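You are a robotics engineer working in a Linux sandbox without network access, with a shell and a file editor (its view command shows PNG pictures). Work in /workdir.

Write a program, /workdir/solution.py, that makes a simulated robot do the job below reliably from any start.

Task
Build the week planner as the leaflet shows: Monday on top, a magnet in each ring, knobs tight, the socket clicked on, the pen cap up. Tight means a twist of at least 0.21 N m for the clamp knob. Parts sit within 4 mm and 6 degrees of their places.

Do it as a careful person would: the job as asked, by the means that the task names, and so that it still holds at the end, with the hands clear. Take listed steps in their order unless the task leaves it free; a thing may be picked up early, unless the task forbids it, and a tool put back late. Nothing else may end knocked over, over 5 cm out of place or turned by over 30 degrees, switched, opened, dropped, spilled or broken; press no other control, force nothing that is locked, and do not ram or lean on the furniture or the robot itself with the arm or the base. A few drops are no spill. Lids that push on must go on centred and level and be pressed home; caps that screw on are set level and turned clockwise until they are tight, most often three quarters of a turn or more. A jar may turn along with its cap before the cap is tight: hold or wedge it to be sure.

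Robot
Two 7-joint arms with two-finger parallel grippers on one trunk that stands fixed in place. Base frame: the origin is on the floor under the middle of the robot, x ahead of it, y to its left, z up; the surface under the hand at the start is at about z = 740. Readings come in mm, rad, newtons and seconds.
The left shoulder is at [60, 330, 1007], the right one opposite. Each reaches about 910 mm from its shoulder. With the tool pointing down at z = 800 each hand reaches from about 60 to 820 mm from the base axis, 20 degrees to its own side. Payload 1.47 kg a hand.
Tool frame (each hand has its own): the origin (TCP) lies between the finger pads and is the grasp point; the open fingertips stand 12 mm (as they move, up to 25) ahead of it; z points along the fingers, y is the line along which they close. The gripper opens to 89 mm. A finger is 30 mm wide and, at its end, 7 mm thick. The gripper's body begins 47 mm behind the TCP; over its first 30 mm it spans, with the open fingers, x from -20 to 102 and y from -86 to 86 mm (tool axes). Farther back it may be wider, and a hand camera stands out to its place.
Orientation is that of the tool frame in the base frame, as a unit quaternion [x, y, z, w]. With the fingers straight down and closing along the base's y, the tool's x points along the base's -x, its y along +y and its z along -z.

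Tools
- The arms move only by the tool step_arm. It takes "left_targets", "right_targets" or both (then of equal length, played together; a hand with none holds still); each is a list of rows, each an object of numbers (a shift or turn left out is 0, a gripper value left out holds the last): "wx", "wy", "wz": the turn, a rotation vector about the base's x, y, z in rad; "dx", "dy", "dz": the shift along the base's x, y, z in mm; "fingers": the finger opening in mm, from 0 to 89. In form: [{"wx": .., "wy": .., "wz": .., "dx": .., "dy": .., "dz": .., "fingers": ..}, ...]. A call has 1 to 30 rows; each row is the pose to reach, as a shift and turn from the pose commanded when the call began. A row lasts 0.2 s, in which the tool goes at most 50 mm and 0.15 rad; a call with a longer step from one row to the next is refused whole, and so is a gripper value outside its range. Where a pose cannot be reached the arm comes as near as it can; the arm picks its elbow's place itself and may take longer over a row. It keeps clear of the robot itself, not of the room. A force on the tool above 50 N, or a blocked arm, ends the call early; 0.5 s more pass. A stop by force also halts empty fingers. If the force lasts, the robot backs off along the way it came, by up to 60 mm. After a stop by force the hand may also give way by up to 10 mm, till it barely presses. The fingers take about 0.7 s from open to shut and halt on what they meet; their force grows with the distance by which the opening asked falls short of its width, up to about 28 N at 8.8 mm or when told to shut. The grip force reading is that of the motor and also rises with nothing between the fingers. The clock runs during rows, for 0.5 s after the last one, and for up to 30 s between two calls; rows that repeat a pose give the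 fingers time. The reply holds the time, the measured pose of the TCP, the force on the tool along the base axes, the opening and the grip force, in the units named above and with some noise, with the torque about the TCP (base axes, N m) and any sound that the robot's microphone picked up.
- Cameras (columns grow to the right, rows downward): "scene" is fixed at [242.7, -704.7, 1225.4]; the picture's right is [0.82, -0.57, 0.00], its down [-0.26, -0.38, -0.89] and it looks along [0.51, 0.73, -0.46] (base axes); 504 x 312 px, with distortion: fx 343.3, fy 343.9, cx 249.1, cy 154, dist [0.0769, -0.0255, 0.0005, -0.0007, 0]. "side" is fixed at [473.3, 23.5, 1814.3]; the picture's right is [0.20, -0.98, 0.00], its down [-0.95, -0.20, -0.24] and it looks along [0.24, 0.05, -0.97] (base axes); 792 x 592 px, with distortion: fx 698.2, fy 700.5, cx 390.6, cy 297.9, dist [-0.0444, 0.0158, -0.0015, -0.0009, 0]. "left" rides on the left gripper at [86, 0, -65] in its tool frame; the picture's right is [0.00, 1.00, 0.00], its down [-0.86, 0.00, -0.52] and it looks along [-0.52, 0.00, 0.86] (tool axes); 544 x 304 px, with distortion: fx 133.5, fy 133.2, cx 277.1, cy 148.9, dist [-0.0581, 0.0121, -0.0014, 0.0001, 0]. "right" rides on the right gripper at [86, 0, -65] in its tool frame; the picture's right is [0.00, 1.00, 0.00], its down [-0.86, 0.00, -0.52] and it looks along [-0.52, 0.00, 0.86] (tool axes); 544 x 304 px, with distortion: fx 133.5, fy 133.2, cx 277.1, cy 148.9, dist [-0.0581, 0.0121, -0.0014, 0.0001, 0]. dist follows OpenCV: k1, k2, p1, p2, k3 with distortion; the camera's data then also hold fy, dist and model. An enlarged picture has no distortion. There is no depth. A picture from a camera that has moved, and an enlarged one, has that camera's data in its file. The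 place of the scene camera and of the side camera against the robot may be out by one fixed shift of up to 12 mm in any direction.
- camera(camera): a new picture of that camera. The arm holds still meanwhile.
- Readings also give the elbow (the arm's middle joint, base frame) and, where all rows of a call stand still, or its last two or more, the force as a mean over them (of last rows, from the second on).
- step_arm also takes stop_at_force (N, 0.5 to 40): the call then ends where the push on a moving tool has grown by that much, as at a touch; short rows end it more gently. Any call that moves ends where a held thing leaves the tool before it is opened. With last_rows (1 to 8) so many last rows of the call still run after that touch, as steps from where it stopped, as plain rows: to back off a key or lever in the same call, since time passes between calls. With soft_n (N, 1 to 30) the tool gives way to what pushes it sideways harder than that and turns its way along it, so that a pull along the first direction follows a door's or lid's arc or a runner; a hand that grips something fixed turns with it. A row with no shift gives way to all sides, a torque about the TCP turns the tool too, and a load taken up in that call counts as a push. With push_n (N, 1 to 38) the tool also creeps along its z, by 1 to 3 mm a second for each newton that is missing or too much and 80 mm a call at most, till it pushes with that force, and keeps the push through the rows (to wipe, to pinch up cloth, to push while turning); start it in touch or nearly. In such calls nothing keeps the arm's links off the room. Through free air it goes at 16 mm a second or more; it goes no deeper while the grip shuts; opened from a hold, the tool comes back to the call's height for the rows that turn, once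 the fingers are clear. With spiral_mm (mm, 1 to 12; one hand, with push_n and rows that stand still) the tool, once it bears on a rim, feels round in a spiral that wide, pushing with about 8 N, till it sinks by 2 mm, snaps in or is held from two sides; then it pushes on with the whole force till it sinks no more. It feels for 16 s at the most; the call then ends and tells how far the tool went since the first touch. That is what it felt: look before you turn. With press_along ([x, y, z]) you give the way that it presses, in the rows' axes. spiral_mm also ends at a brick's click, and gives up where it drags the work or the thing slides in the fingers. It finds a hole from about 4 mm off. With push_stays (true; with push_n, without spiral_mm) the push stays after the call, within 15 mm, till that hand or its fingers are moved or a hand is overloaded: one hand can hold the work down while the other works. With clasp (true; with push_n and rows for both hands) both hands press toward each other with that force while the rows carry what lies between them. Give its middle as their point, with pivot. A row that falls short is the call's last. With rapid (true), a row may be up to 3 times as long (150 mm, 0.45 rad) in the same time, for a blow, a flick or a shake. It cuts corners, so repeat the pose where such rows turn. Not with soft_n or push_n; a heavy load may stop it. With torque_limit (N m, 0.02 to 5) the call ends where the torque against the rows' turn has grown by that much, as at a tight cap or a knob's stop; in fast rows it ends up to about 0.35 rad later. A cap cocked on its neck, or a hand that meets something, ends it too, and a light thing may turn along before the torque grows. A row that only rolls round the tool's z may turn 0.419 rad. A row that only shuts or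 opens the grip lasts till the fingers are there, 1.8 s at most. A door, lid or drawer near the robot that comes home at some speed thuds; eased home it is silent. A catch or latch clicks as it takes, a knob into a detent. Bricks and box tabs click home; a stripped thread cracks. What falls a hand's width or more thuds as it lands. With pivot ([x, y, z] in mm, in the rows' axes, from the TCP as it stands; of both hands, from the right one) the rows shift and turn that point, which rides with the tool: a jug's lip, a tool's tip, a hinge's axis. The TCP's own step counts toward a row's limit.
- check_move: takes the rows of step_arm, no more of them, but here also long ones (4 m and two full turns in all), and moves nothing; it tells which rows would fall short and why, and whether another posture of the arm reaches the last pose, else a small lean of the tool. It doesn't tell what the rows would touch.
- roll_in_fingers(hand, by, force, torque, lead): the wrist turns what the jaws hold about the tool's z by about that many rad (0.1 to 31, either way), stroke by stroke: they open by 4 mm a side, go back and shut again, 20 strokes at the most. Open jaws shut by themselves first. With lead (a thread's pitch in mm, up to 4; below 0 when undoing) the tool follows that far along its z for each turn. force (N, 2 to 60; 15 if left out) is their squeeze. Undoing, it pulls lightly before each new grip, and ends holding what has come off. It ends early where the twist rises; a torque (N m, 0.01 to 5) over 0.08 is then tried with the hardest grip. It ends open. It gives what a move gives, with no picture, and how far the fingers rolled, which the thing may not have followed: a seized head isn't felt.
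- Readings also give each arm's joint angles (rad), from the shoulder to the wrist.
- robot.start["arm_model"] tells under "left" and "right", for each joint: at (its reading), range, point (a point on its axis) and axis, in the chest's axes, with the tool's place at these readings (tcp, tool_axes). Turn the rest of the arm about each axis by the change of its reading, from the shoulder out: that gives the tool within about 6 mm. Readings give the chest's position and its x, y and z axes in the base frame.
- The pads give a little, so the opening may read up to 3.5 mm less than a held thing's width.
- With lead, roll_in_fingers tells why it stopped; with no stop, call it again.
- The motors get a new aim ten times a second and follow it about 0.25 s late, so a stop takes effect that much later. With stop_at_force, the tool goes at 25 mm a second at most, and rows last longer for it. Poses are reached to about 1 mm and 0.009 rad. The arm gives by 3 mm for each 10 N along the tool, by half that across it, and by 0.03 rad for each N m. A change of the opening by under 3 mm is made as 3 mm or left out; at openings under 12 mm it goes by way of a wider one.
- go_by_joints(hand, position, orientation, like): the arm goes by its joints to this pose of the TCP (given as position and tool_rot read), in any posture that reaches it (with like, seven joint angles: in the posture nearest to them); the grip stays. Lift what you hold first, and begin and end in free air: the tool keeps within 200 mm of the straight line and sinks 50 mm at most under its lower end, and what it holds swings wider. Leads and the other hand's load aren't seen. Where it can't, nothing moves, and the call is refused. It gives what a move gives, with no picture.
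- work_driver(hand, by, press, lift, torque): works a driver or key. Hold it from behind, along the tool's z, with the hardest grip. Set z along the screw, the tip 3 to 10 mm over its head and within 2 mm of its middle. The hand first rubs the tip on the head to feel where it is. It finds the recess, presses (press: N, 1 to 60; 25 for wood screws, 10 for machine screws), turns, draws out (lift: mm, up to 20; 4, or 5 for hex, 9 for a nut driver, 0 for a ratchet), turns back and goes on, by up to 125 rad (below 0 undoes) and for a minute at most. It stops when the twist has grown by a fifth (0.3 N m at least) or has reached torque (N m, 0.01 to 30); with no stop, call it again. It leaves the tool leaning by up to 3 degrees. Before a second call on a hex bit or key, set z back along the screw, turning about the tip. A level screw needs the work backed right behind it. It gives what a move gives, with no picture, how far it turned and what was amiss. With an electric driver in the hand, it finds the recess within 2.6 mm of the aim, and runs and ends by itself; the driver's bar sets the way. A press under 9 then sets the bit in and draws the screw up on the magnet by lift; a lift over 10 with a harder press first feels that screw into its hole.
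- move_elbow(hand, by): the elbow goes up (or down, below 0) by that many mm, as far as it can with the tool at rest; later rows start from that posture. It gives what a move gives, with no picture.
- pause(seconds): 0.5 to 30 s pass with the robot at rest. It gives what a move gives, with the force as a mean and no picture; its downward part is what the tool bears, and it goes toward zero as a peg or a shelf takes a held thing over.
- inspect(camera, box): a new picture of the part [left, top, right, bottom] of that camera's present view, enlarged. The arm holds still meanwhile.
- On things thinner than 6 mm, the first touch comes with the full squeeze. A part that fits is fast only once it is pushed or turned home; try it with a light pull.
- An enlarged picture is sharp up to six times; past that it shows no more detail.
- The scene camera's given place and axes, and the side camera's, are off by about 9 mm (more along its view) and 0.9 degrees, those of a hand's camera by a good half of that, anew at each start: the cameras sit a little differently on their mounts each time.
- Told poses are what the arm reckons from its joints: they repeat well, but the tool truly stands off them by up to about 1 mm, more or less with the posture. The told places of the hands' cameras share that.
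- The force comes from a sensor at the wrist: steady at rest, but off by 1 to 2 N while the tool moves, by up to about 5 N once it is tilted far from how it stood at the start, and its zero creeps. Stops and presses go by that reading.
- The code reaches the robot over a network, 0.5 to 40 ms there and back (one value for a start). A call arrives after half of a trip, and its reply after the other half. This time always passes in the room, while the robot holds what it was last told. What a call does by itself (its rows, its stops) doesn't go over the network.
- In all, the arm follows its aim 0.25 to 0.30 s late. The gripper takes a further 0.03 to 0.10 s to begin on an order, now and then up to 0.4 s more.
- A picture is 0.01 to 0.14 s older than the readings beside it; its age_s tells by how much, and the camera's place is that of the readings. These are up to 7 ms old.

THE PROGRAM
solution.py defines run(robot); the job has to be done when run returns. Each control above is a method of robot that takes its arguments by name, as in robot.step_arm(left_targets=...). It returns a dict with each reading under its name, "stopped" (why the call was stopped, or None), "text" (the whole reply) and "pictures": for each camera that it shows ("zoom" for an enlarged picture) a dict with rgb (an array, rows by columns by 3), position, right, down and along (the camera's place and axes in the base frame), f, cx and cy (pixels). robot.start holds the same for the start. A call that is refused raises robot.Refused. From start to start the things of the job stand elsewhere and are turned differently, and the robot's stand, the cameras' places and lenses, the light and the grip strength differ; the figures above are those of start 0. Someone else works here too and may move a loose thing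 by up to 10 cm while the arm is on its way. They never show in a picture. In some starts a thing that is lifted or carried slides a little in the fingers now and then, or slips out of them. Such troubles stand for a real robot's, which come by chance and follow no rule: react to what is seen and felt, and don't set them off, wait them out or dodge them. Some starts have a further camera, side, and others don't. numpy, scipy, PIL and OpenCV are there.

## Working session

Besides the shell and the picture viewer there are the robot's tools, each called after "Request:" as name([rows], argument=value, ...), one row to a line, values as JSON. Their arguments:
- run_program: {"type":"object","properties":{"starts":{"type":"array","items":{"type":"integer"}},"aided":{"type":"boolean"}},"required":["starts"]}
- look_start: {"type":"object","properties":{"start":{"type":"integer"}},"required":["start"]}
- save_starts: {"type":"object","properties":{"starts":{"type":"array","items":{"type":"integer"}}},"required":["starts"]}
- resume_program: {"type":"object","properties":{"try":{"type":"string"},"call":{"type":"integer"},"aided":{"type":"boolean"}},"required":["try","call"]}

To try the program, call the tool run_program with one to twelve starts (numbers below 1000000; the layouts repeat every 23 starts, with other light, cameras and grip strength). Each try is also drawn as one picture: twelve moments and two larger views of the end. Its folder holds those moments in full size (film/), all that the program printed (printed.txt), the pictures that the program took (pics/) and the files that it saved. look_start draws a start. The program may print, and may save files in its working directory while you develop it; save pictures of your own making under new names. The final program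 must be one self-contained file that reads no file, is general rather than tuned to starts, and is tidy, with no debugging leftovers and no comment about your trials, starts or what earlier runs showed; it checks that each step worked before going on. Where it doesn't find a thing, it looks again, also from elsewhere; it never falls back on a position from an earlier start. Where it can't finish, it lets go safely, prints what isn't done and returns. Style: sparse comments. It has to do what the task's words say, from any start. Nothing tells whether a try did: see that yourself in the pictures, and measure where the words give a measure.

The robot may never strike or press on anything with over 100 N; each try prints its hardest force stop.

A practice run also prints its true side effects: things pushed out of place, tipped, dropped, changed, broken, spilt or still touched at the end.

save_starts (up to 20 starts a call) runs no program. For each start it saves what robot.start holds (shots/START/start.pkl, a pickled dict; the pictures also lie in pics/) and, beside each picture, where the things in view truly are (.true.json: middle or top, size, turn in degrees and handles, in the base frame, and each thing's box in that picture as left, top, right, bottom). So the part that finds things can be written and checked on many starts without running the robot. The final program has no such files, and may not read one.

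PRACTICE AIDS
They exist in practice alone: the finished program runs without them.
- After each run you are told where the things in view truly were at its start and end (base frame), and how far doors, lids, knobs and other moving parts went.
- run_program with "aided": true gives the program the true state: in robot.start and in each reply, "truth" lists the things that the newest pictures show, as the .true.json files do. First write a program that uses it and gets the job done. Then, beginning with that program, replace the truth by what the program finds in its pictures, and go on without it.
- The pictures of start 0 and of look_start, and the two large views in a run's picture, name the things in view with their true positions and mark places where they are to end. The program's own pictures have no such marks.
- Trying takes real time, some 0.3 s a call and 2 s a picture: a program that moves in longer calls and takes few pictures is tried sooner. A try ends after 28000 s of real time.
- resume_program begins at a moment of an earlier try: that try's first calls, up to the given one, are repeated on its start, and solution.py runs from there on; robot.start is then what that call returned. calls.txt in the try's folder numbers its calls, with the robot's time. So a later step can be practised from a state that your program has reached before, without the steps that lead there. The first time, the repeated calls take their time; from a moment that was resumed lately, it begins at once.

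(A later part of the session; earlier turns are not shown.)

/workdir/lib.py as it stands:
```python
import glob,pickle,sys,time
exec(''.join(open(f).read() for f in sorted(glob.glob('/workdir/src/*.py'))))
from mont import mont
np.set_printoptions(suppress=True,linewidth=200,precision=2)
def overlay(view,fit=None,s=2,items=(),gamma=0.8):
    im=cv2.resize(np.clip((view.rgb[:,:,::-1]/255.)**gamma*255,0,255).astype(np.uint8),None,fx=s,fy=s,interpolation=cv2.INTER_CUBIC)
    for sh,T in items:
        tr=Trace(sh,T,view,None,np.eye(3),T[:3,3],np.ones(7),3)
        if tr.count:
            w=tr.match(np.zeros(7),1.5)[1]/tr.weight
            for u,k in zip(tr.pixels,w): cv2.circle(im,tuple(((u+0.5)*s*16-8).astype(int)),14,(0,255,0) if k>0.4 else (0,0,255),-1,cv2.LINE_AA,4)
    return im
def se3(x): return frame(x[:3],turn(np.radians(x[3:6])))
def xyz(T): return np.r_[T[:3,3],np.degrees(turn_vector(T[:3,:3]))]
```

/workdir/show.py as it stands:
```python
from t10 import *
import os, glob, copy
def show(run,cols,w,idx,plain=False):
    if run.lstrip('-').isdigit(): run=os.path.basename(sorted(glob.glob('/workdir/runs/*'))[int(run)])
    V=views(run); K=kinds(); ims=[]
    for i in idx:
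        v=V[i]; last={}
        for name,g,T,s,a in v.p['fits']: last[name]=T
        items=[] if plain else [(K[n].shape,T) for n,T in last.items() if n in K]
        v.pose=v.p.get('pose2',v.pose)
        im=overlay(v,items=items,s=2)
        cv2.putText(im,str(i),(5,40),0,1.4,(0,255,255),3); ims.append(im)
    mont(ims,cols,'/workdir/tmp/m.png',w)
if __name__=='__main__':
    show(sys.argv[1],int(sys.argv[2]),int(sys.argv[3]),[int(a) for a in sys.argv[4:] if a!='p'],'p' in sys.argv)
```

```bash
cd /workdir && cat src/f_survey.py; cat ev.sh sq c2.sh; cat probes/log.py | head -60
```

```text
# ---------------------------------------------------------------- finding things

class Map:
    """Views laid out as seen from straight above."""
    CELL = 2.0
    XS, YS = np.arange(420, 1160, CELL), np.arange(-720, 720, CELL)

    def __init__(self, views):
        self.views, self.masks = views, [view.clear_at(TABLE + 45) for view in views]

    def tone(self, colour, z=TABLE):
        points = np.stack(np.broadcast_arrays(self.XS[:, None], self.YS, z), -1)
        total, weights = 0, 1e-9
        for view, mask in zip(self.views, self.masks):
            pixels, sight = view.project(points), view.eye - points
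            weight = sample(mask, pixels) * view.inside(pixels) * view.f ** 2 * (sight[..., 2] / np.sum(sight ** 2, 2)) ** 4
            weight = weight * 1e6
            total, weights = total + weight * sample(view.tone(colour), pixels), weights + weight
        return (total / weights).astype(np.float32)

    def where(self, cells):
        """From columns and rows to x and y."""
        return np.asarray(cells, float)[..., ::-1] * self.CELL + [self.XS[0], self.YS[0]]

    def largest(self, mask):
        """The places of the cells in the mask's largest patch."""
        count, labels, stats, _ = cv2.connectedComponentsWithStats(mask.astype(np.uint8))
        cells = np.argwhere(labels == 1 + stats[1:, cv2.CC_STAT_AREA].argmax()) if count > 1 else np.zeros((0, 2))
        return self.where(cells[:, ::-1])

    def table_edge(self):
        band = self.tone('table')[:, np.abs(self.YS) < 450] > 0.5
        return float(np.median(self.XS[band.argmax(0)][band.any(0)]))

    def leaflet(self):
        """The boxes that the leaflet stands in, leaning back from its front edge."""
        cells = self.largest((self.tone('light') > 0.5) & (self.XS[:, None] > 790) & (np.abs(self.YS) < 560))
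        if len(cells) < 1000:
            return Boxes.join([])
        front = cells[np.unique(cells[:, 1], return_index=True)[1]]
        lines = [np.polyfit(*pair.T[::-1], 1) for pair in map(np.array, itertools.combinations(front[::9], 2))]
        edge = max((front[np.abs(np.polyval(line, front[:, 1]) - front[:, 0]) < 3] for line in lines
                    if abs(line[0]) < 0.6), key=len)
        (_, a), (_, b), line = edge[0], edge[-1], np.polyfit(edge[:, 1], edge[:, 0], 1)
        T = frame((np.polyval(line, (a + b) / 2), (a + b) / 2, TABLE), about(Z, -np.degrees(np.arctan(line[0]))))
        half = (b - a) / T[0, 0] / 2 + 8
        return Boxes.spanning([[(0.3 * z - 6, 300), (-half, half), (z, z + 80)] for z in range(0, 320, 80)]).at(T)

    def rack(self, edge):
        """The boxes round the low wooden rack that the strips stand in: its floor, and a comb to the left and right."""
        wood = ((self.tone('wood', TABLE + 4) > 0.5) & (self.XS[:, None] > edge + 10)).astype(np.uint8)
        wood = cv2.morphologyEx(wood, cv2.MORPH_OPEN, np.ones((3, 3)))
        cells = self.largest(cv2.morphologyEx(wood, cv2.MORPH_CLOSE, np.ones((15, 15))))
        if len(cells) < 500:
            return Boxes.join([])
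        (x, y), (length, width), yaw = cv2.minAreaRect(cells.astype(np.float32))
        if abs(np.sin(np.radians(yaw))) > 0.7:
            length, width, yaw = width, length, yaw - 90
        a, b = length / 2 + 3, width / 2 + 3
        limits = [[(-a, a), span, (0, top)] for span, top in (((-b, b), RACK_FLOOR), ((-b, 20 - b), 14), ((b - 20, b), 14))]
        return Boxes.spanning(limits).at(frame((x, y, TABLE), about(Z, yaw)))

    def guesses(self, kind, up, allowed, count):
        """Poses, with their merits, at which a part with this side up would cover a patch of its colour."""
        corners = placed(kind.resting(up), kind.shape.corners)
        length, width = np.ptp(corners[:, :2], axis=0) / 2
        top = corners[:, 2].max() if width < 40 else TABLE + PLATE_TOP
        tone = self.tone(kind.colour, top) * allowed
        column, row, columns, rows = cv2.boundingRect(cv2.medianBlur((tone > 0.4).astype(np.uint8), 3))
        if not rows:
            return []
        tone, disc = tone[row:row + rows, column:column + columns], kind.round and abs(up[2]) > 0.5
        steps = np.arange(-(np.hypot(length, width) + 8) // self.CELL, 0) * self.CELL
        x, y = np.meshgrid(*[np.r_[steps, 0, -steps[::-1]]] * 2, indexing='ij')
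        best, yaws = np.zeros_like(tone), np.zeros_like(tone)
        for yaw in [0] if disc else np.arange(-90, 90, np.clip(25 * width / length, 2.5, 10) if width < 40 else 4):
            u, v, _ = np.tensordot(about(Z, -yaw), [x, y, 0 * x], 1)
            outside = np.hypot(x, y) - width if disc else np.maximum(np.abs(u) - length, np.abs(v) - width)
            inner, rim = outside < 0, (outside > 1.5) & (outside < 7)
            kernel = (inner / inner.sum() - 0.7 * rim / rim.sum()).astype(np.float32)
            match = cv2.filter2D(tone, -1, kernel, borderType=cv2.BORDER_CONSTANT)
            yaws[match > best], best = yaw, np.maximum(best, match)
        found = []
        while len(found) < count and best.max() > 0.22:
            i, j = np.unravel_index(best.argmax(), best.shape)
            found.append((best[i, j], kind.resting(up, *self.where((j + column, i + row)), yaws[i, j])))
            cv2.ellipse(best, (int(j), int(i)), (int(width / 2 + 4), int(length / 2)), -float(yaws[i, j]), 0, 360, 0, -1)
        return found


class Sighting:
    """A part's pose as fitted to the views, and how well they bear it out."""

    def __init__(self, kind, guess, views, sigma, axes=np.eye(3), pivot=None):
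        self.kind, self.views, self.frame = kind, views, (axes, pivot)
        self.mirrors = kind.finish == 'shiny' and placed(guess, kind.shape.middle)[2] > TABLE + 53
        colour = None if self.mirrors or kind.finish == 'two-tone' else kind.colour
        self.fit = Fit([(kind.shape, view) for view in views], guess, sigma, colour, axes, pivot)
        self.pose, self.quality, self.mismatch, self.marks = self.fit.pose, self.fit.score, 0.3, 0
        if not self.mirrors:
            self.quality *= min(1.0, 0.25 + 1.25 * kind.fill(self.pose, views))
            self.mismatch, self.marks = kind.mismatch(self.pose, views)

    def or_slid(self, sigma):
        """Tries a long part shifted along its length to where its colour ends."""
        pose = self.kind.slid(self.pose, self.views[0]) if self.kind.slender and not self.mirrors else self.pose
        other = Sighting(self.kind, pose, self.views, sigma, *self.frame) if gap(pose, self.pose)[0] > 3 else self
        return other if other.quality > self.quality + 0.1 else self

    @property
    def merit(self):
        return self.quality - 0.6 * self.mismatch

    def best_lookalike(self, sigma, bias=0.04):
        """Tries the part turned over and round; the present pose stays unless another is clearly better."""
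        others = [Sighting(self.kind, self.pose @ flip, self.views, sigma) for flip in self.kind.lookalikes[1:]]
        return max([self] + others, key=lambda sighting: sighting.merit + bias * (sighting is self))


def fallen_sighting(kind, guess, views, edge, random, supported):
    """The best sighting of a part that lies anyhow near the guess; of equals, one that lies level."""
    def best(guesses, sigma):
        for _ in range(2):
            found = max((Sighting(kind, T, views, sigma) for T in guesses), key=lambda s: s.quality - 0.3 * s.mirrors)
            guesses = [found.pose @ frame(shift * kind.long) for shift in (range(-80, 81, 8) if kind.slender else [0])]
        return found

    level, wide = (3, 3, 1, 0.3, 0.3, 3), (3, 3, 3, 4, 4, 4)
    poses = [guess] + [kind.outlined(guess @ flip, views, edge, random) for flip in kind.lookalikes[:2] * 2]
    poses += [T @ kind.lookalikes[1] for T in poses if kind.round]
    lying, leaning = best([supported(kind, kind.settled(T)) for T in poses], level), best(poses, wide)
    lead = 0.06 if kind.slender else 0.12
    return (leaning if leaning.quality > lying.quality + lead else lying).best_lookalike(np.divide(level, 2))
#!/bin/bash
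# ev.sh [n runs] [width] : notable events of the newest runs
for k in $(seq ${1:-2} -1 1); do /workdir/last.sh ${2:-150} . $k | grep '^/\|DROPPED\|TROUBLE\|EXAMINE\|FAILED\|CRASH\|END\|MAGNET\|REFUSED\|left the tool\|MISSING\|socket [0-9]' | grep -v 'stopped on its way' | sed 's/; the commanded pose.*//; s/go_by_joints\|step_arm//'; done
#!/bin/bash
sed 's/  */ /g; s/\[ /[/g; s/ \]/]/g; s/-0\.\([] ]\)/0\1/g; s/\([0-9]\)\.\([] ]\)/\1\2/g'
#!/bin/bash
# c2.sh SEED.. : verbose logs in tmp/ch/SEED, last lines in tmp/ch/all
export OMP_NUM_THREADS=1 OPENBLAS_NUM_THREADS=1; cd /workdir; : > tmp/ch/all
printf '%s\n' "$@" | xargs -P ${P:-2} -I{} sh -c 'timeout 500 python3 -u chaos.py {} v > tmp/ch/{} 2>&1 || echo {} timeout >> tmp/ch/{}; tail -1 tmp/ch/{} >> tmp/ch/all'


import pickle, os, time, traceback
LOG = []
_out = open('dev.txt', 'w')
np.set_printoptions(suppress=True, linewidth=200, precision=2, legacy='1.25')
CALLS = [0]
def say(*a):
    print(f'[{CALLS[0]}]', *a, file=_out); _out.flush()
def xyz(T): return np.r_[T[:3,3],np.degrees(turn_vector(T[:3,:3]))]
_call = Room.call
def call(self, control, **k):
    try: r = _call(self, control, **k)
    except Trouble as e:
        say('REFUSED', control, {a: np.round(b, 2) for a, b in k.items() if a in ('position', 'like')}, self.readings.get(k.get('hand', 'left') + '_joint angles'), str(e)[:200]); CALLS[0] += 1; raise
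    CALLS[0] += 1
    if r.get('truth') and control == 'inspect': TRUTH['things'] = r['truth']['things'] if isinstance(r['truth'], dict) else r['truth']
    extra = [l for l in r['text'].split('\n') if not l.startswith(('t:', 'left_', 'right_', 'chest', 'left joints', 'right joints')) and 'joints allow' not in l and 'stops so far' not in l] if control not in ('inspect', 'camera') else []
    if (r.get('stopped') or extra) and not (len(extra) == 1 and 'as much as was asked' in extra[0]): say('  ~', control, ' | '.join(extra).replace('the force on the tool changed by as much as was asked; the commanded pose now lies on the row\'s line, as far along as the tool got', 'TOUCH')[:300])
    return r
Room.call = call
_picture = Arm.picture
def picture(self, points=None, least=91):
    v = _picture(self, points, least); v.index = len(LOG)
    if len(LOG) > 20: settle(LOG[-20])
    LOG.append(dict(rgb=cv2.imencode('.jpg', np.ascontiguousarray(v.rgb), [cv2.IMWRITE_JPEG_QUALITY, 97, cv2.IMWRITE_JPEG_SAMPLING_FACTOR, cv2.IMWRITE_JPEG_SAMPLING_FACTOR_444])[1].tobytes(), f=v.f, cx=v.centre[0], cy=v.centre[1], pose=v.pose, tool=self.pose, hand=self.hand, w=self.width, tag=TAG[0], mount=self.mount, white=self.white, call=CALLS[0], fits=[], view=v))
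    return v
Arm.picture = picture
_sighting = Sighting.__init__
def sighting(self, kind, guess, views, sigma, *a, **k):
    _sighting(self, kind, guess, views, sigma, *a, **k)
    if not QUIET[0]:
        name = NAMES.get(id(kind))
        for v in views: LOG[v.index]['fits'].append((name, guess, self.pose, sigma, a))
        say('  see', name, [v.index for v in views], 'q %.2f s %.2f n %d mm %.2f' % (self.quality, self.fit.score, self.fit.count, self.mismatch), 'd', placed(self.pose, kind.shape.middle) - placed(guess, kind.shape.middle), np.degrees(turn_vector(self.pose[:3,:3] @ guess[:3,:3].T)))
Sighting.__init__ = sighting
QUIET, NAMES, TAG = [False], {}, ['']
_identify = Handler.identify
def identify(self, parts, former, views):
    QUIET[0] = True; t0 = time.time()
    lost = [p for p in parts if p.pose is None]
    try: return _identify(self, parts, former, views)
    finally:
        QUIET[0] = False
        say('found', views[0].index, views[-1].index, round(time.time() - t0, 1), '; '.join(f'{p.name[:4]} ' + ('MISSING' if p.pose is None else str(p.centre.round().astype(int))) for p in lost))
Handler.identify = identify
_examine = Handler.examine
def examine(self, part):
    a, t0 = part.pose, time.time(); FALLEN.clear(); _examine(self, part)
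    for s in FALLEN:
        for v in s.views: LOG[v.index]['fits'].append((NAMES.get(id(part.kind)), a, s.pose, None, ()))
        was = part.pose; part.put(s.pose)
        say('EXAMINE', part.name, was is not None, part.centre.round(), 'up', part.pose[2, :3].round(2), 'moved', np.round(gap(a, part.pose)), 'q', [round(s.quality, 2)], [v.index for v in s.views], truly(part), 'mm %.2f %.0fs' % (s.mismatch, time.time() - t0)); part.put(was)
FALLEN, _fallen = [], fallen_sighting
def fallen_sighting(*a): FALLEN.append(_fallen(*a)); return FALLEN[-1]
Handler.examine = examine
_gone = Handler.gone
def gone(self, part, views):
    QUIET[0] = True
    try: return _gone(self, part, views)
```

```bash
cd /workdir && ls runs/074_start2020 | tr '\n' ' '; echo; grep -n 'STEP\|TROUBLE' runs/074_start2020/dev.txt | tail -22 | cut -c1-200; grep -n 'def load' -A22 dry_hooks.py; cat chaos.py
```

```text
calls.txt ck_1252.pkl ck_1403.pkl ck_1437.pkl ck_1517.pkl ck_155.pkl ck_2265.pkl ck_237.pkl ck_298.pkl ck_32.pkl ck_360.pkl ck_421.pkl ck_475.pkl ck_527.pkl ck_577.pkl ck_664.pkl ck_720.pkl ck_804.pkl ck_810.pkl ck_818.pkl ck_856.pkl dev.txt film film.png log.pkl pics printed.txt solution.py 
206:[664] STEP 10 the right knob t 763 real 624
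229:[720] STEP 11 the left knob t 989 real 843
262:[804] STEP 12 finding the rings t 1248 real 1164
264:[810] STEP 13 pushing the planner back t 1256 real 1169
266:[818] STEP 14 the Monday magnet t 1270 real 1191
279:[856] STEP 15 the Tuesday magnet t 1310 real 1229
293:[898] TROUBLE the magnet has slipped out
365:[1252] STEP 16 the Wednesday magnet t 1696 real 1641
393:[1403] STEP 17 the Thursday magnet t 1849 real 1807
406:[1437] STEP 18 the Friday magnet t 1882 real 1841
431:[1517] STEP 19 checking the magnets t 1974 real 1929
574:[2170] TROUBLE the magnet has fallen off
603:[2265] STEP 20 the eraser t 2687 real 2684
622:[2326] TROUBLE the right hand has nowhere to watch from
636:[2384] TROUBLE the right hand has nowhere to watch from
650:[2449] TROUBLE the right hand has nowhere to watch from
664:[2513] TROUBLE the right hand has nowhere to watch from
678:[2572] TROUBLE the right hand has nowhere to watch from
692:[2636] TROUBLE the right hand has nowhere to watch from
706:[2696] TROUBLE the right hand has nowhere to watch from
720:[2762] TROUBLE the right hand has nowhere to watch from
734:[2823] TROUBLE the right hand has nowhere to watch from
16:def load(run, call):
17-    _, st, readings, states = pickle.load(open(glob.glob(f'/workdir/runs/{run}*/ck_{call}.pkl')[0], 'rb'))
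18-    robot = Dry(0); robot.start = st; job = Job(robot); robot.room = job.room; robot.notes = []; robot.takes = 0; robot.step = ''
19-    job.room.readings.update(readings)
20-    for o, d in zip([job, job.room, *job.room.arms, *job.room.parts], states): vars(o).update(live(job, d))
21-    return job
22-def fixt(job):
23-    for k in ('rack', 'leaflet'):
24-        b = job.room.fixtures[k]; print(k, b.centres[0].round(), b.halves[0].round(), round(heading(b.axes[0][:, 0])))
25-
26-_drag=Handler.drag
27-def drag(s,part):
28-    a=part.centre; t=time.time(); r=_drag(s,part); print('  drag',r,a.round(),part.centre.round(),'%.1fs'%(time.time()-t)); return r
29-Handler.drag=drag
30-
31-Handler.view_of=lambda s,arm,*a: V0(arm)
32-
33-_glide=Arm.glide; GL=[]
34-def glide(s,path,T):
35-    c=s.room.robot.calls; at=s.chain.forward(np.vstack([joint_line(a,b) for a,b in zip(path,path[1:])]))[0][:,:3,3]; L=np.r_[0,np.cumsum(np.linalg.norm(np.diff(at,axis=0),axis=1))]
36-    hops=[]; h=s.hop
37-    def hop(q,T): hops.append(round(gap(s.pose,T)[0])); return h(q,T)
38-    s.hop=hop
"""chaos.py SEED.. : dry rehearsal with random mishaps"""
from dry import *
import dry
RNG=[None]; EV=[]
class V1:
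    blockers=Boxes.join([])
    def block(s,b): return s
Arm.picture=lambda s,*a,**k: V1()
def land(job,part,centre,spread,tumble):
    r=RNG[0]; k=part.kind; others=Boxes.join([job.room.boxes([part]),job.room.fixtures['rack'],job.room.fixtures['leaflet']])
    for i in range(3000):
        x,y=centre[:2]+r.normal(size=2)*spread*(1+i/300)
        if tumble:
            yaw=r.uniform(-180,180) if not k.slender else heading(part.pose[:3,:3]@k.long)+r.normal()*15*(1+i/300)
            T=k.resting(k.ups[r.integers(len(k.ups))],x,y,yaw)
            if not (k.round and part.name=='magnet'): T=T@k.lookalikes[r.integers(len(k.lookalikes)) if r.uniform()<0.3 else 0]
        else:
            T=turned(part.pose,about(Z,r.normal()*10),part.centre); T=shifted(T,np.r_[x,y,0]-np.r_[centre[:2],0]); T=shifted(T,(TABLE-placed(T,k.shape.corners)[:,2].min())*Z)
        c=placed(T,k.shape.corners)
        if c[:,0].min()>495 and c[:,0].mean()<830 and abs(c[:,1]).max()<620 and k.shape.boxes.at(T).clearance(others)>(1 if tumble else 12): return T
    return part.pose
TRUE={}
def survey(s):
    if not (s.overview(STATIONS) or s.overview(SPARE_STATIONS)): raise Trouble('no view')
    for p,T in list(TRUE.items()):
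        p.put(T); del TRUE[p]
        arm = s.room.left if p.centre[1] > s.room.parts[0].centre[1] else s.room.right
        s.make_way(arm.other,p.centre); n=0
        for line in unit(np.array([(1, 1, -1.3), (1, 0, -3), (1, -1, -1.3)])):
            with contextlib.suppress(Trouble): s.watch(arm, placed(T, p.kind.inner), 2 * line, [p], dips=(45, 70)); n+=1
        if n<3: EV.append(f'views{n}')
    s.surveys+=1
Handler.survey=survey
def words(p,T): return f'{p.name[:6]}{placed(T,p.shape.middle)[:2].round().astype(int)}u{T[2,:3].round(1)}'
_take2=Handler.take
def take(s,part,leg):
    def look(arm,p):
        if p.carrier is None and RNG[0].uniform()<0.05:
            TRUE[p]=land(s,p,p.centre,45,False); EV.append('moved '+words(p,TRUE[p])); raise Trouble('@')
    s.look_at=look
    try: _take2(s,part,leg)
    finally: del s.look_at
Handler.take=take
def look_in_hand(s,arm,p):
    if p.looks is None: p.looks=1; return
    if p.name!='base' and RNG[0].uniform()<0.035:
        TRUE[p]=land(s,p,p.centre,30,True); EV.append('fell '+words(p,TRUE[p])); p.put(None); s.room.robot.floor[arm.hand]=0; raise Trouble('@')
Handler.look_in_hand=look_in_hand
def touch_on(s,m,seat): m.carrier.line(seat@inverse(m.offset)); return 0,9*(RNG[0].uniform()<0.4)
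Job.touch_on=touch_on
_step=Dry.step_arm
def step_arm(s,left_targets=None,right_targets=None,**k):
    a=s.room.left if left_targets else s.room.right; q0=a.joints; r=_step(s,left_targets,right_targets,**k); key=a.hand+'_joint angles'; q=r[key]
    null=np.linalg.svd(a.chain.jacobians([q])[1][0])[2][-1]; T=a.chain.forward(q)[0][0]
    q2=a.chain.follow([q+null*RNG[0].normal()*0.12*min(np.linalg.norm(q-q0),0.6)],[T])[0][0,-1]
    if a.chain.margins(q2)>-0.08: r[key]=q2
    return r
Dry.step_arm=step_arm
_init=Trouble.__init__
def init(s,m):
    _init(s,m); say('TROUBLE',m)
    if m!='@': EV.append('!'+m.replace('the ',''))
Trouble.__init__=init
def play(n):
    RNG[0]=np.random.default_rng(n); job=setup(n%23); r=job.room.robot; t0=time.time(); out=[]; job.room.random=np.random.default_rng(n); ok='OK'
    for i,(name,step,*a) in enumerate(list(job.steps())[1:],1):
        r.step=str(i); EV.clear(); say('STEP',i,name)
        try: job.attempt(step,*a)
        except (Trouble,DeadEnd) as e: ok='FAIL'
        except Exception: ok='CRASH '+' | '.join(l.strip() for l in traceback.format_exc().split('\n') if '~~' not in l and '^^' not in l)[-300:]
        if ok!='OK' or any(e[0] in '!v' for e in EV): out.append(f'{i}:'+'; '.join(dict.fromkeys(EV)))
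        if ok!='OK': break
    EV.clear(); job.stand_clear()
    print(n,ok,*out,*EV,*set(r.notes),r.calls,f'{time.time()-t0:.0f}s',flush=True)
if __name__=='__main__':
    for n in sys.argv[1:]:
        if n.isdigit(): play(int(n))
```

```bash
cd /workdir && for r in 2000 1 2003 8 2022; do echo == $r; ls runs/074_start$r | grep ck_ | tr '\n' ' '; echo; grep -n 'TROUBLE\|EXAMINE\|DROPPED' runs/074_start$r/dev.txt | ./sq | cut -c1-190 | head -24; done
```

```text
== 2000
ck_32.pkl 
33:[99] TROUBLE the base is not where it was
34:[124] EXAMINE base True [759 94 761] up [0 0 1] moved [1 0] q [0.61] [36, 37, 38] true[-0.1 0 -0.4] y-97 t0 mm 0.30 12s
36:[124] TROUBLE the base is out of reach
37:[151] EXAMINE base True [758 94 761] up [0 -0.01 1] moved [1 0] q [0.6] [45, 46, 47] true[0.7 -0.1 -0.7] y-97 t0 mm 0.30 12s
39:[151] TROUBLE the base is out of reach
40:[178] EXAMINE base True [759 94 761] up [0 -0.01 1] moved [1 0] q [0.63] [54, 55, 56] true[-0.2 -0.1 -0.3] y-97 t0 mm 0.30 11s
42:[178] TROUBLE the base is out of reach
43:[204] EXAMINE base True [759 94 761] up [0 -0.01 1] moved [1 0] q [0.61] [63, 64, 65] true[0.3 0.3 -0.4] y-97 t0 mm 0.30 12s
45:[204] TROUBLE the base is out of reach
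46:[231] EXAMINE base True [759 94 761] up [0 -0.01 1] moved [1 0] q [0.63] [72, 73, 74] true[0 0.1 -0.3] y-97 t0 mm 0.30 10s
48:[231] TROUBLE the base is out of reach
49:[259] EXAMINE base True [759 94 761] up [0 -0.01 1] moved [1 1] q [0.59] [81, 82, 83] true[0.3 -0.2 -0.9] y-97 t0 mm 0.30 12s
51:[259] TROUBLE the base is out of reach
52:[285] EXAMINE base True [759 94 761] up [0 -0.01 1] moved [1 0] q [0.63] [90, 91, 92] true[-0.1 0.1 -0.7] y-97 t0 mm 0.30 11s
54:[285] TROUBLE the base is out of reach
55:[311] EXAMINE base True [759 94 761] up [0 -0.01 1] moved [1 0] q [0.61] [99, 100, 101] true[0.4 -0.2 -0.8] y-97 t0 mm 0.30 12s
57:[311] TROUBLE the base is out of reach
== 1
ck_127.pkl ck_199.pkl ck_32.pkl ck_54.pkl 
68:[212] TROUBLE the Wednesday strip has slipped out
69:[240] EXAMINE Friday strip True [802 369 754] up [0 -0.65 -0.76] moved [28 139] q [0.53] [45, 46, 47] true[-4.6 -1.4 -8.7] y-91 t84 mm 0.30 15s
70:[252] EXAMINE Wednesday strip True [783 361 747] up [0 -0.99 0.16] moved [3 9] q [0.71] [48, 49, 50] true[-0.5 0.2 1.5] y-92 t84 mm 0.00 19s
75:[257] TROUBLE the Friday strip is not where it was
76:[285] EXAMINE Friday strip True [802 375 761] up [0.02 -0.45 -0.89] moved [14 27] q [0.48] [58, 59, 60] true[-4.9 -7.3 -15.8] y-91 t84 mm 0.30 16s
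81:[296] TROUBLE the Friday strip is not between the fingers
82:[321] EXAMINE Friday strip True [803 374 758] up [-0.02 0.45 -0.89] moved [12 179] q [0.48] [68, 69, 70] true[-6.1 -6.2 -13] y-91 t84 mm 0.30 14s
88:[331] TROUBLE the Friday strip is not between the fingers
89:[357] EXAMINE Friday strip True [802 375 760] up [0.03 -0.45 -0.89] moved [13 180] q [0.47] [78, 79, 80] true[-5.4 -6.6 -14.9] y-91 t84 mm 0.30 16s
94:[367] TROUBLE the Friday strip is not between the fingers
95:[394] EXAMINE Friday strip True [804 363 755] up [0 0 -1] moved [6 180] q [0.46] [88, 89, 90] true[-6.5 5.4 -10.1] y-91 t84 mm 0.30 15s
101:[403] TROUBLE the Friday strip is not between the fingers
102:[431] EXAMINE Friday strip True [803 375 758] up [0.02 -0.45 -0.89] moved [12 179] q [0.48] [98, 99, 100] true[-6 -6.9 -12.8] y-91 t84 mm 0.30 16s
107:[442] TROUBLE the Friday strip is not between the fingers
108:[467] EXAMINE Friday strip True [802 375 759] up [0.01 0.45 0.89] moved [25 153] q [0.47] [108, 109, 110] true[-5.4 -6.7 -14.5] y-91 t84 mm 0.30 15s
112:[476] TROUBLE the Friday strip is not between the fingers
113:[504] EXAMINE Friday strip True [803 363 755] up [0 0 -1] moved [6 180] q [0.47] [118, 119, 120] true[-6.3 5.3 -10.1] y-91 t84 mm 0.30 17s
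118:[512] TROUBLE the Friday strip is not between the fingers
== 2003
ck_1121.pkl ck_118.pkl ck_1237.pkl ck_1466.pkl ck_1569.pkl ck_1611.pkl ck_1618.pkl ck_1687.pkl ck_1763.pkl ck_1817.pkl ck_1824.pkl ck_196.pkl ck_246.pkl ck_307.pkl ck_34.pkl ck_369.pkl ck_424.pkl ck_731.pkl ck_780.pkl ck_830.pkl ck_893.pkl ck_974.pkl ck_980.pkl ck_988.pkl 
133:[437] TROUBLE something is in the way of the Tuesday strip
134:[465] EXAMINE Tuesday strip True [645 355 759] up [0 0.01 1] moved [1 0] q [0.67] [75, 76, 77] true[-0.9 0.2 0.2] y-90 t0 mm 0.20 16s
139:[473] TROUBLE something is in the way of the Tuesday strip
140:[503] EXAMINE Tuesday strip True [644 354 759] up [0 0.01 1] moved [1 0] q [0.66] [85, 86, 87] true[-0.5 -0.3 0.4] y-90 t0 mm 0.17 16s
144:[510] TROUBLE something is in the way of the Tuesday strip
145:[537] EXAMINE Tuesday strip True [645 355 759] up [0 0.01 1] moved [1 0] q [0.66] [95, 96, 97] true[0.3 0.1 0.2] y-90 t0 mm 0.10 16s
149:[544] TROUBLE something is in the way of the Tuesday strip
150:[573] EXAMINE Tuesday strip True [645 355 759] up [0 0.01 1] moved [1 0] q [0.67] [105, 106, 107] true[0 -0.2 -0.1] y-90 t0 mm 0.11 17s
154:[580] TROUBLE something is in the way of the Tuesday strip
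155:[609] EXAMINE Tuesday strip True [645 356 759] up [0 0.01 1] moved [1 1] q [0.67] [115, 116, 117] true[0.5 0.4 -0.4] y-90 t0 mm 0.12 17s
159:[617] TROUBLE something is in the way of the Tuesday strip
160:[646] EXAMINE Tuesday strip True [644 356 759] up [0 0.01 1] moved [1 1] q [0.67] [125, 126, 127] true[0.6 -0.8 -0.4] y-90 t0 mm 0.21 16s
164:[654] TROUBLE something is in the way of the Tuesday strip
165:[683] EXAMINE Tuesday strip True [645 355 758] up [0 0.01 1] moved [1 0] q [0.65] [135, 136, 137] true[-0.2 0.5 0.7] y-90 t0 mm 0.12 17s
== 8
ck_1091.pkl ck_1237.pkl ck_1313.pkl ck_1352.pkl ck_1390.pkl ck_1397.pkl ck_1479.pkl ck_1550.pkl ck_1603.pkl ck_1610.pkl ck_209.pkl ck_295.pkl ck_32.pkl ck_356.pkl ck_414.pkl ck_469.pkl ck_521.pkl ck_570.pkl ck_617.pkl ck_800.pkl ck_881.pkl ck_888.pkl ck_896.pkl ck_99.pkl 
46:[103] TROUBLE the post lies another way round
47:[138] EXAMINE post True [620 -153 752] up [-0.01 -1 0] moved [188 180] q [0.47] [36, 37, 38] true[0 0.1 -0.8] y-86 t90 mm 0.16 27s
77:[219] TROUBLE the post is not where it was
78:[247] EXAMINE post True [695 -140 751] up [-0.01 -1 0] moved [1 1] q [0.5] [56, 57, 58] true[-0.3 -0.2 -0.1] y-87 t90 mm 0.12 21s
202:[640] TROUBLE the base is not where it was
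206:[679] EXAMINE knob True [645 -180 748] up [0 0 1] moved [2 0] q [0.55] [114, 115, 116] mm 0.30 12s
217:[701] TROUBLE the base is not where it was
221:[741] EXAMINE knob True [645 -180 749] up [0 0 1] moved [2 108] q [0.59] [130, 131, 132] mm 0.30 12s
327:[1098] TROUBLE the magnet is not where it was
328:[1124] EXAMINE magnet True [627 14 753] up [0 0 1] moved [2 0] q [0.58] [187, 188, 189] true[-0.5 0.2 -1] y-65 t0 mm 0.30 10s
== 2022
ck_1025.pkl ck_114.pkl ck_1140.pkl ck_1213.pkl ck_1281.pkl ck_1366.pkl ck_1374.pkl ck_188.pkl ck_260.pkl ck_32.pkl ck_321.pkl ck_384.pkl ck_439.pkl ck_491.pkl ck_540.pkl ck_590.pkl ck_649.pkl ck_780.pkl ck_787.pkl ck_795.pkl ck_837.pkl ck_898.pkl ck_932.pkl ck_983.pkl 
219:[659] TROUBLE the knob is not between the fingers
220:[683] EXAMINE knob True [636 -400 748] up [0 0 1] moved [13 180] q [0.51] [106, 107, 108] mm 0.30 12s
285:[842] TROUBLE the magnet is not where it was
286:[868] EXAMINE magnet True [631 30 753] up [0 0 1] moved [1 135] q [0.6] [142, 143, 144] true[-0.4 0.4 -0.7] y-91 t0 mm 0.30 11s
427:[1294] TROUBLE the pen is not between the fingers
428:[1320] EXAMINE pen True [825 319 750] up [0.5 0.87 0] moved [1 60] q [0.57] [211, 212, 213] true[-1.5 1 0.8] y-180 t90 mm 0.00 13s
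```

```bash
cd /workdir && sed -n 126,146p runs/074_start2003/dev.txt | ./sq | cut -c1-260; sed -n 166,176p runs/074_start2003/dev.txt | ./sq | cut -c1-260; echo; sed -n 194,232p runs/074_start8/dev.txt | ./sq | cut -c1-220; sed -n 72,77p runs/074_start8/dev.txt | ./sq | cut -c1-220;  sed -n 323,327p runs/074_start8/dev.txt | ./sq | cut -c1-220; echo; sed -n '214,219p;282,285p;422,427p' runs/074_start2022/dev.txt | ./sq | cut -c1-220
```

```text
[421] lower end [0.3 0.3 -0.6 0.1 0.1 -0.1] F [0.2 0.4 5.1 0 0 0] steps 29 maxlat 0.6 maxT 0.09 Fz -1:1 -1:3 -1:4 -1:5
[424] site 67 q 0.66 n 557 d [0.42 -0.44 0.41] [0.17 -0.02 -0.03] eye [408 20 965]
[424] see blue [67] q 0.64 s 0.64 n 201 mm 0.00 d [1.61 0 -0.78] [0.11 -1.77 -0.03]
[424] CONFIRM Wednesday strip true[0.7 -0.9 -0.2] y-90 t0 base true[0.8 -0.8 -0.3] y-90 t0
[424] STEP 7 the Tuesday strip t 500 real 417
[424] TAKE Tuesday strip left c6.3 h[-19 0 40] o14 [635 374 781] z[0.48 -0.26 -0.84] x[-0.1 -1 0.2] -> [643 38 910] z[0 -0.26 -0.97] x[0 -1 0.3]
[434] see green [68] q 0.65 s 0.65 n 170 mm 0.30 d [1.61 0.87 -0.1] [0 -0.03 -0.24]
[437] TROUBLE something is in the way of the Tuesday strip
[465] EXAMINE Tuesday strip True [645 355 759] up [0 0.01 1] moved [1 0] q [0.67] [75, 76, 77] true[-0.9 0.2 0.2] y-90 t0 mm 0.20 16s
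[465] found 69 74 17.0 Tues [645 355 759]
[465] TAKE Tuesday strip left c6.3 h[-19 0 40] o11 [637 374 781] z[0.49 -0.25 -0.83] x[-0.1 -1 0.2] -> [643 38 910] z[0 -0.26 -0.97] x[0 -1 0.3]
[470] see green [78] q 0.69 s 0.69 n 185 mm 0.30 d [0.07 -0.05 0.21] [0.02 -0.04 -0.01]
[473] ~ step_arm stopped in row 2 (left hand): the held thing left the tool; the commanded pose is now the measured one
[473] TROUBLE something is in the way of the Tuesday strip
[503] EXAMINE Tuesday strip True [644 354 759] up [0 0.01 1] moved [1 0] q [0.66] [85, 86, 87] true[-0.5 -0.3 0.4] y-90 t0 mm 0.17 16s
[503] found 79 84 17.5 Tues [644 354 759]
[503] TAKE Tuesday strip left c6.3 h[-19 0 40] o11 [637 373 781] z[0.49 -0.26 -0.83] x[-0.1 -1 0.2] -> [643 38 910] z[0 -0.26 -0.97] x[0 -1 0.3]
[507] see green [88] q 0.66 s 0.66 n 169 mm 0.30 d [0.23 0.73 0] [0.02 -0.04 -0.08]
[510] TROUBLE something is in the way of the Tuesday strip
[537] EXAMINE Tuesday strip True [645 355 759] up [0 0.01 1] moved [1 0] q [0.66] [95, 96, 97] true[0.3 0.1 0.2] y-90 t0 mm 0.10 16s
[537] found 89 94 16.7 Tues [645 355 759]
[683] found 129 134 17.4 Tues [645 355 758]
[683] TAKE Tuesday strip left c7.0 h[-15 0 45] o14 [640 370 788] z[0.26 0 -0.96] x[0 -1 0] -> [643 34 915] z[0 0 -1] x[0 -1 0]
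[687] see green [138] q 0.62 s 0.62 n 166 mm 0.30 d [0.02 -0.03 0.37] [0.04 0 0.03]
[691] see green [139] q 0.53 s 0.53 n 110 mm 0.30 d [0.85 0.18 0.22] [0.05 -0.1 0.14]
[693] see green [140] q 0.48 s 0.48 n 103 mm 0.30 d [-0.35 0.04 -0.09] [0.1 0.07 -0.22]
[693] see green [140] q 0.47 s 0.47 n 103 mm 0.30 d [-0.08 0.19 -1.05] [0.71 0.07 -0.07]
[693] see green [140] q 0.49 s 0.49 n 97 mm 0.30 d [-0.1 0.67 0.13] [0.89 0.01 0.25]
[693] held 5.9 true[0 0.2 0.6] y-90 t13
[697] see green [141] q 0.62 s 0.62 n 103 mm 0.30 d [-0.41 0.02 0.07] [0.01 0.08 -0.26]
[697] see green [141] q 0.60 s 0.60 n 101 mm 0.30 d [-0.39 -0.01 1.16] [-0.28 0.08 -0.25]
[701] site 142 q 0.65 n 369 d [0.4 -0.47 0.11] [0.23 -0.06 -0.39] eye [413 19 978]

[626] see knob [101] q 0.63 s 0.63 n 159 mm 0.30 d [-0.91 -0.77 -0.32] [0.05 -0.08 -0.22]
[630] see knob [102] q 0.56 s 0.56 n 128 mm 0.30 d [-0.07 -0.05 -0.12] [0.13 -0.22 0]
[632] see knob [103] q 0.59 s 0.59 n 128 mm 0.30 d [0 -0.01 0.01] [0.03 -0.05 0]
[632] see knob [103] q 0.58 s 0.58 n 128 mm 0.30 d [0.06 0.02 0.07] [0.07 -0.13 0]
[632] held 29.4 
[636] see knob [104] q 0.57 s 0.57 n 128 mm 0.30 d [0 -0.03 -0.03] [0.07 0.02 0]
[636] see knob [104] q 0.56 s 0.56 n 128 mm 0.30 d [-0.02 0.05 0.04] [0.21 0.06 0]
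[640] site 105 q 0.47 n 243 d [0.05 -0.88 0.18] [0 -0.2 -0.01] eye [552 81 1081]
[640] TROUBLE the base is not where it was
[647] see knob [106] q 0.58 s 0.58 n 128 mm 0.30 d [0 -0.01 0.02] [0.03 -0.05 0]
[647] see knob [106] q 0.58 s 0.58 n 128 mm 0.30 d [0.08 0.04 0.1] [0.08 -0.14 0]
[652] see knob [107] q 0.62 s 0.62 n 159 mm 0.30 d [0.99 0.07 -0.3] [0.05 -0.08 -0.15]
[679] EXAMINE knob True [645 -180 748] up [0 0 1] moved [2 0] q [0.55] [114, 115, 116] mm 0.30 12s
[679] found 108 113 12.6 knob [645 -180 748]
[679] TAKE knob right c5.0 h[0 0 27] o50 [645 -180 769] z[0 0 -1] x[0.9 0.5 0] -> [652 -92 980] z[0 0 -1] x[-0.3 1 0]
[684] see knob [117] q 0.62 s 0.62 n 159 mm 0.30 d [0.3 0 -0.53] [0.03 -0.1 -0.45]
[688] see knob [118] q 0.56 s 0.56 n 132 mm 0.30 d [0.28 0.18 -0.97] [0.12 -0.22 0]
[690] see knob [119] q 0.55 s 0.55 n 132 mm 0.30 d [-0.18 -0.11 -0.17] [0 -0.08 0]
[690] see knob [119] q 0.56 s 0.56 n 132 mm 0.30 d [-0.62 -0.38 -0.68] [-0.03 0 0]
[690] held 29.4 
[696] see knob [120] q 0.57 s 0.57 n 132 mm 0.30 d [0.06 -0.11 -0.1] [0.07 0.01 0]
[696] see knob [120] q 0.57 s 0.57 n 132 mm 0.30 d [0.2 -0.67 -0.66] [0.1 0 0]
[701] site 121 q 0.46 n 245 d [-0.13 -1.01 0.6] [0.1 -0.2 -0.16] eye [553 81 1081]
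[701] TROUBLE the base is not where it was
[708] see knob [122] q 0.57 s 0.57 n 122 mm 0.30 d [-0.15 -0.12 -0.15] [0.03 -0.07 0]
[708] see knob [122] q 0.56 s 0.56 n 124 mm 0.30 d [-0.61 -0.38 -0.66] [-0.01 -0.02 0]
[713] see knob [123] q 0.62 s 0.62 n 159 mm 0.30 d [0.42 0.3 -0.14] [0.06 -0.08 -0.46]
[741] EXAMINE knob True [645 -180 749] up [0 0 1] moved [2 108] q [0.59] [130, 131, 132] mm 0.30 12s
[741] found 124 129 13.2 knob [645 -180 749]
[741] TAKE knob right c4.6 h[0 0 27] o50 [645 -180 769] z[0 0 -1] x[0.7 -0.7 0] -> [652 -92 980] z[0 0 -1] x[0.3 -1 0]
[747] see knob [133] q 0.56 s 0.56 n 159 mm 0.30 d [0.66 -0.7 -0.11] [-0.04 -0.03 -0.22]
[751] see knob [134] q 0.49 s 0.49 n 146 mm 0.30 d [-0.13 0.1 -0.32] [-0.04 -0.05 0]
[753] see knob [135] q 0.49 s 0.49 n 146 mm 0.30 d [-0.04 0.06 -0.06] [0 -0.01 0]
[753] see knob [135] q 0.51 s 0.51 n 146 mm 0.30 d [-0.93 0.82 -1.18] [-0.23 -0.28 0]
[753] held 30.1 
[757] see knob [136] q 0.47 s 0.47 n 146 mm 0.30 d [-0.01 0.07 -0.06] [-0.01 -0.01 0]
[757] see knob [136] q 0.49 s 0.49 n 146 mm 0.30 d [-0.31 1.09 -1.05] [-0.44 -0.14 0]
[763] site 137 q 0.61 n 305 d [0.11 -0.55 -0.73] [0.01 -0.15 0.03] eye [590 14 1102]
[764] site 138 q 0.73 n 287 d [0.13 -1.32 2.06] [-0.21 -0.41 0.03] eye [674 -170 1076]
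[209] CONFIRM post true[0.3 0.6 -0.4] y90 t0 base true[0.6 0.6 -0.1] y-90 t0
[209] STEP 3 the left post t 265 real 235
[209] TAKE post right c5.5 h[0 -17 110] o42 [703 -215 768] z[0 0 -1] x[1 0.1 0] -> [634 142 856] z[1 0 0] x[0 0 1]
[219] see post [49] q 0.00 s 0.01 n 214 mm 0.67 d [-0.65 -0.7 0.03] [0 0 -0.08]
[219] see post [49] q 0.01 s 0.02 n 150 mm 0.56 d [1.34 -6.17 -0.04] [0 0 2.85]
[219] TROUBLE the post is not where it was
[1090] see magnet [179] q 0.46 s 0.46 n 158 mm 0.30 d [-0.15 0.38 -0.38] [-0.01 -0.16 -0.01]
[1091] STEP 15 the Tuesday magnet t 1631 real 1571
[1091] TAKE magnet right c4.6 h[0 0 33] o36 [536 17 774] z[0 0 -1] x[1 0 0] -> [706 28 885] z[1 -0.03 0] x[0 0 1]
[1098] see magnet [180] q 0.00 s 0.00 n 158 mm 0.30 d [-0.05 0.14 0] [0 0 0]
[1098] TROUBLE the magnet is not where it was

[649] CONFIRM knob base true[0.2 1.4 -0.2] y-90 t0
[649] STEP 11 the left knob t 935 real 805
[649] relay knob right c7.9 h[-15 0 -19] o50 [621 -387 773] z[0.35 -0.35 -0.87] x[0.6 -0.6 0.5] -> [534 287 773] z[0.25 0.43 -0.87] x[0.4 0.8 0.5] + left c4.7 h[0 0 27] o50 [542 300 767] z[0 0 -1] x[0.9 0.5 0] -> [644 15
[649] TAKE knob right c7.9 h[-15 0 -19] o50 [621 -387 773] z[0.35 -0.35 -0.87] x[0.6 -0.6 0.5] -> [534 287 773] z[0.25 0.43 -0.87] x[0.4 0.8 0.5]
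[654] see knob [99] q 0.78 s 0.78 n 128 mm 0.30 d [-0.25 0.47 -0.82] [0 0 0]
[659] TROUBLE the knob is not between the fingers
[837] STEP 15 the Tuesday magnet t 1348 real 1253
[837] TAKE magnet right c4.5 h[0 0 33] o36 [513 32 774] z[0 0 -1] x[0.9 0.5 0] -> [709 37 885] z[1 0 0] x[0 0 1]
[842] see magnet [135] q 0.00 s 0.00 n 155 mm 0.30 d [0.22 0.28 -0.01] [0 0 0]
[842] TROUBLE the magnet is not where it was
[1281] see socket [203] q 0.70 s 0.70 n 112 mm 0.30 d [-1.85 0.06 -0.58] [-0.04 -0.46 0.03]
[1281] CONFIRM socket base true[-0.3 0.2 -0.3] y-90 t0
[1281] STEP 22 the pen t 1863 real 1801
[1281] TAKE pen left c8.1 h[-23 0 82] o29 [820 304 772] z[0.26 0 -0.97] x[0 -1 0] -> [672 -60 850] z[0.71 -0.7 0] x[0 0 1]
[1289] see pen [204] q 0.44 s 0.44 n 200 mm 0.00 d [-0.24 1.84 -0.15] [0 0 0.38]
[1294] TROUBLE the pen is not between the fingers
```

```bash
cd /workdir && sed -n 56,82p runs/074_start1/dev.txt | ./sq | cut -c1-230; python3 show.py 074_start1 3 520 45 46 47 58 59 60; grep -h -A7 'TAKE knob' runs/0[5-7]*/dev.txt | grep 'TAKE knob\|held\|TROUBLE' | ./sq | sed 's/\[[0-9]*\] //; s/ c[0-9.]* / /; s/ o[0-9]* .*//' | paste - - | awk '{print $4,$5,$6,$7,($7=="held"?"":$10 $11 $12)}' | sort | uniq -c
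```

```text
[176] see post [35] q 0.70 s 0.70 n 259 mm 0.30 d [0.33 0.11 -0.01] [0.01 0.1 0.03]
[176] lined True true[0 -0.4 -1.9] y-90 t0 base true[0.3 1 -0.1] y-90 t0
[196] lower end [-0.3 0.6 2.6 0.1 0.1 0.1] F [-1.3 -1.3 5.5 -0.1 0 0] steps 19 maxlat 1.3 maxT 0.11 Fz 3:3 3:5
[199] site 36 q 0.72 n 271 d [-0.3 0.26 -0.26] [0.02 0.03 0] eye [689 346 996]
[199] see post [36] q 0.71 s 0.71 n 234 mm 0.30 d [0.06 -0.94 0.24] [-0.18 -0.13 -0.12]
[199] CONFIRM post true[0.7 0.9 -0.4] y-90 t0 base true[0.3 1 -0.1] y-90 t0
[199] STEP 4 the Friday strip t 237 real 221
[199] handover Friday strip NONE 0.1s
[199] TAKE Wednesday strip left c4.9 h[0 0 45] o14 [747 356 784] z[0.26 0 -0.97] x[0 -1 0] -> [562 540 785] z[0 0 -1] x[0 -1 0]
[207] see blue [37] q 0.57 s 0.57 n 196 mm 0.30 d [0.84 -2.59 0.1] [0 0.02 -0.27]
[211] see blue [38] q 0.62 s 0.62 n 111 mm 0.30 d [0.79 0.06 0.28] [0.03 -0.09 0.08]
[212] ~ step_arm stopped in row 3 (left hand): the held thing left the tool; the commanded pose is now the measured one
[212] TROUBLE the Wednesday strip has slipped out
[240] EXAMINE Friday strip True [802 369 754] up [0 -0.65 -0.76] moved [28 139] q [0.53] [45, 46, 47] true[-4.6 -1.4 -8.7] y-91 t84 mm 0.30 15s
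[252] EXAMINE Wednesday strip True [783 361 747] up [0 -0.99 0.16] moved [3 9] q [0.71] [48, 49, 50] true[-0.5 0.2 1.5] y-92 t84 mm 0.00 19s
[252] found 39 44 35.6 Frid [802 369 754]; Wedn [783 361 747]
[252] handover Friday strip left c9.0 h[-60 0 -12] o11 [794 429 779] z[0.18 0 -0.98] x[0 -1 0] -> [531 32 1007] z[0.1 -0.97 -0.2] x[-0.4 -0.2 0.9] + right c6.7 h[4 0 40] o26 [509 -32 1053] z[0.01 1 -0.03] x[0.4 0 -0.9] -> [652 14 
[252] TAKE Friday strip left c9.0 h[-60 0 -12] o11 [794 429 779] z[0.18 0 -0.98] x[0 -1 0] -> [531 32 1007] z[0.1 -0.97 -0.2] x[-0.4 -0.2 0.9]
[257] see orange [51] q 0.30 s 0.30 n 181 mm 0.30 d [-0.25 -0.1 -0.25] [0 0.04 -0.27]
[257] TROUBLE the Friday strip is not where it was
[285] EXAMINE Friday strip True [802 375 761] up [0.02 -0.45 -0.89] moved [14 27] q [0.48] [58, 59, 60] true[-4.9 -7.3 -15.8] y-91 t84 mm 0.30 16s
[285] found 52 57 17.5 Frid [802 375 761]
[285] handover Friday strip left c6.2 h[0 0 -12] o26 [790 376 785] z[0.45 -0.04 -0.89] x[0 -1 0] -> [563 20 953] z[0.15 -0.99 -0.07] x[-0.9 -0.2 0.4] + right c7.1 h[-52 0 38] o19 [617 -20 927] z[0.31 0.94 -0.16] x[-0.8 0.4 0.4] ->
[285] TAKE Friday strip left c6.2 h[0 0 -12] o26 [790 376 785] z[0.45 -0.04 -0.89] x[0 -1 0] -> [563 20 953] z[0.15 -0.99 -0.07] x[-0.9 -0.2 0.4]
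[291] see orange [61] q 0.49 s 0.49 n 134 mm 0.30 d [-2.23 0.09 0.09] [0 0 -0.86]
[296] TROUBLE the Friday strip is not between the fingers
[321] EXAMINE Friday strip True [803 374 758] up [-0.02 0.45 -0.89] moved [12 179] q [0.48] [68, 69, 70] true[-6.1 -6.2 -13] y-91 t84 mm 0.30 14s
      1 h[-15 0 -19] TROUBLE isnotbetween
      1 h[-15 0 33] held 
      2 h[-7 0 -18] held 
      2 h[-7 0 32] held 
     35 h[0 0 27] held 
      1 h[0 0 33] TROUBLE isnotbetween
      4 h[0 0 33] held 
      1 h[13 0 30] held 
      1 h[15 0 33] held 
      3 h[7 0 -18] held 
      2 h[7 0 32] held 
```

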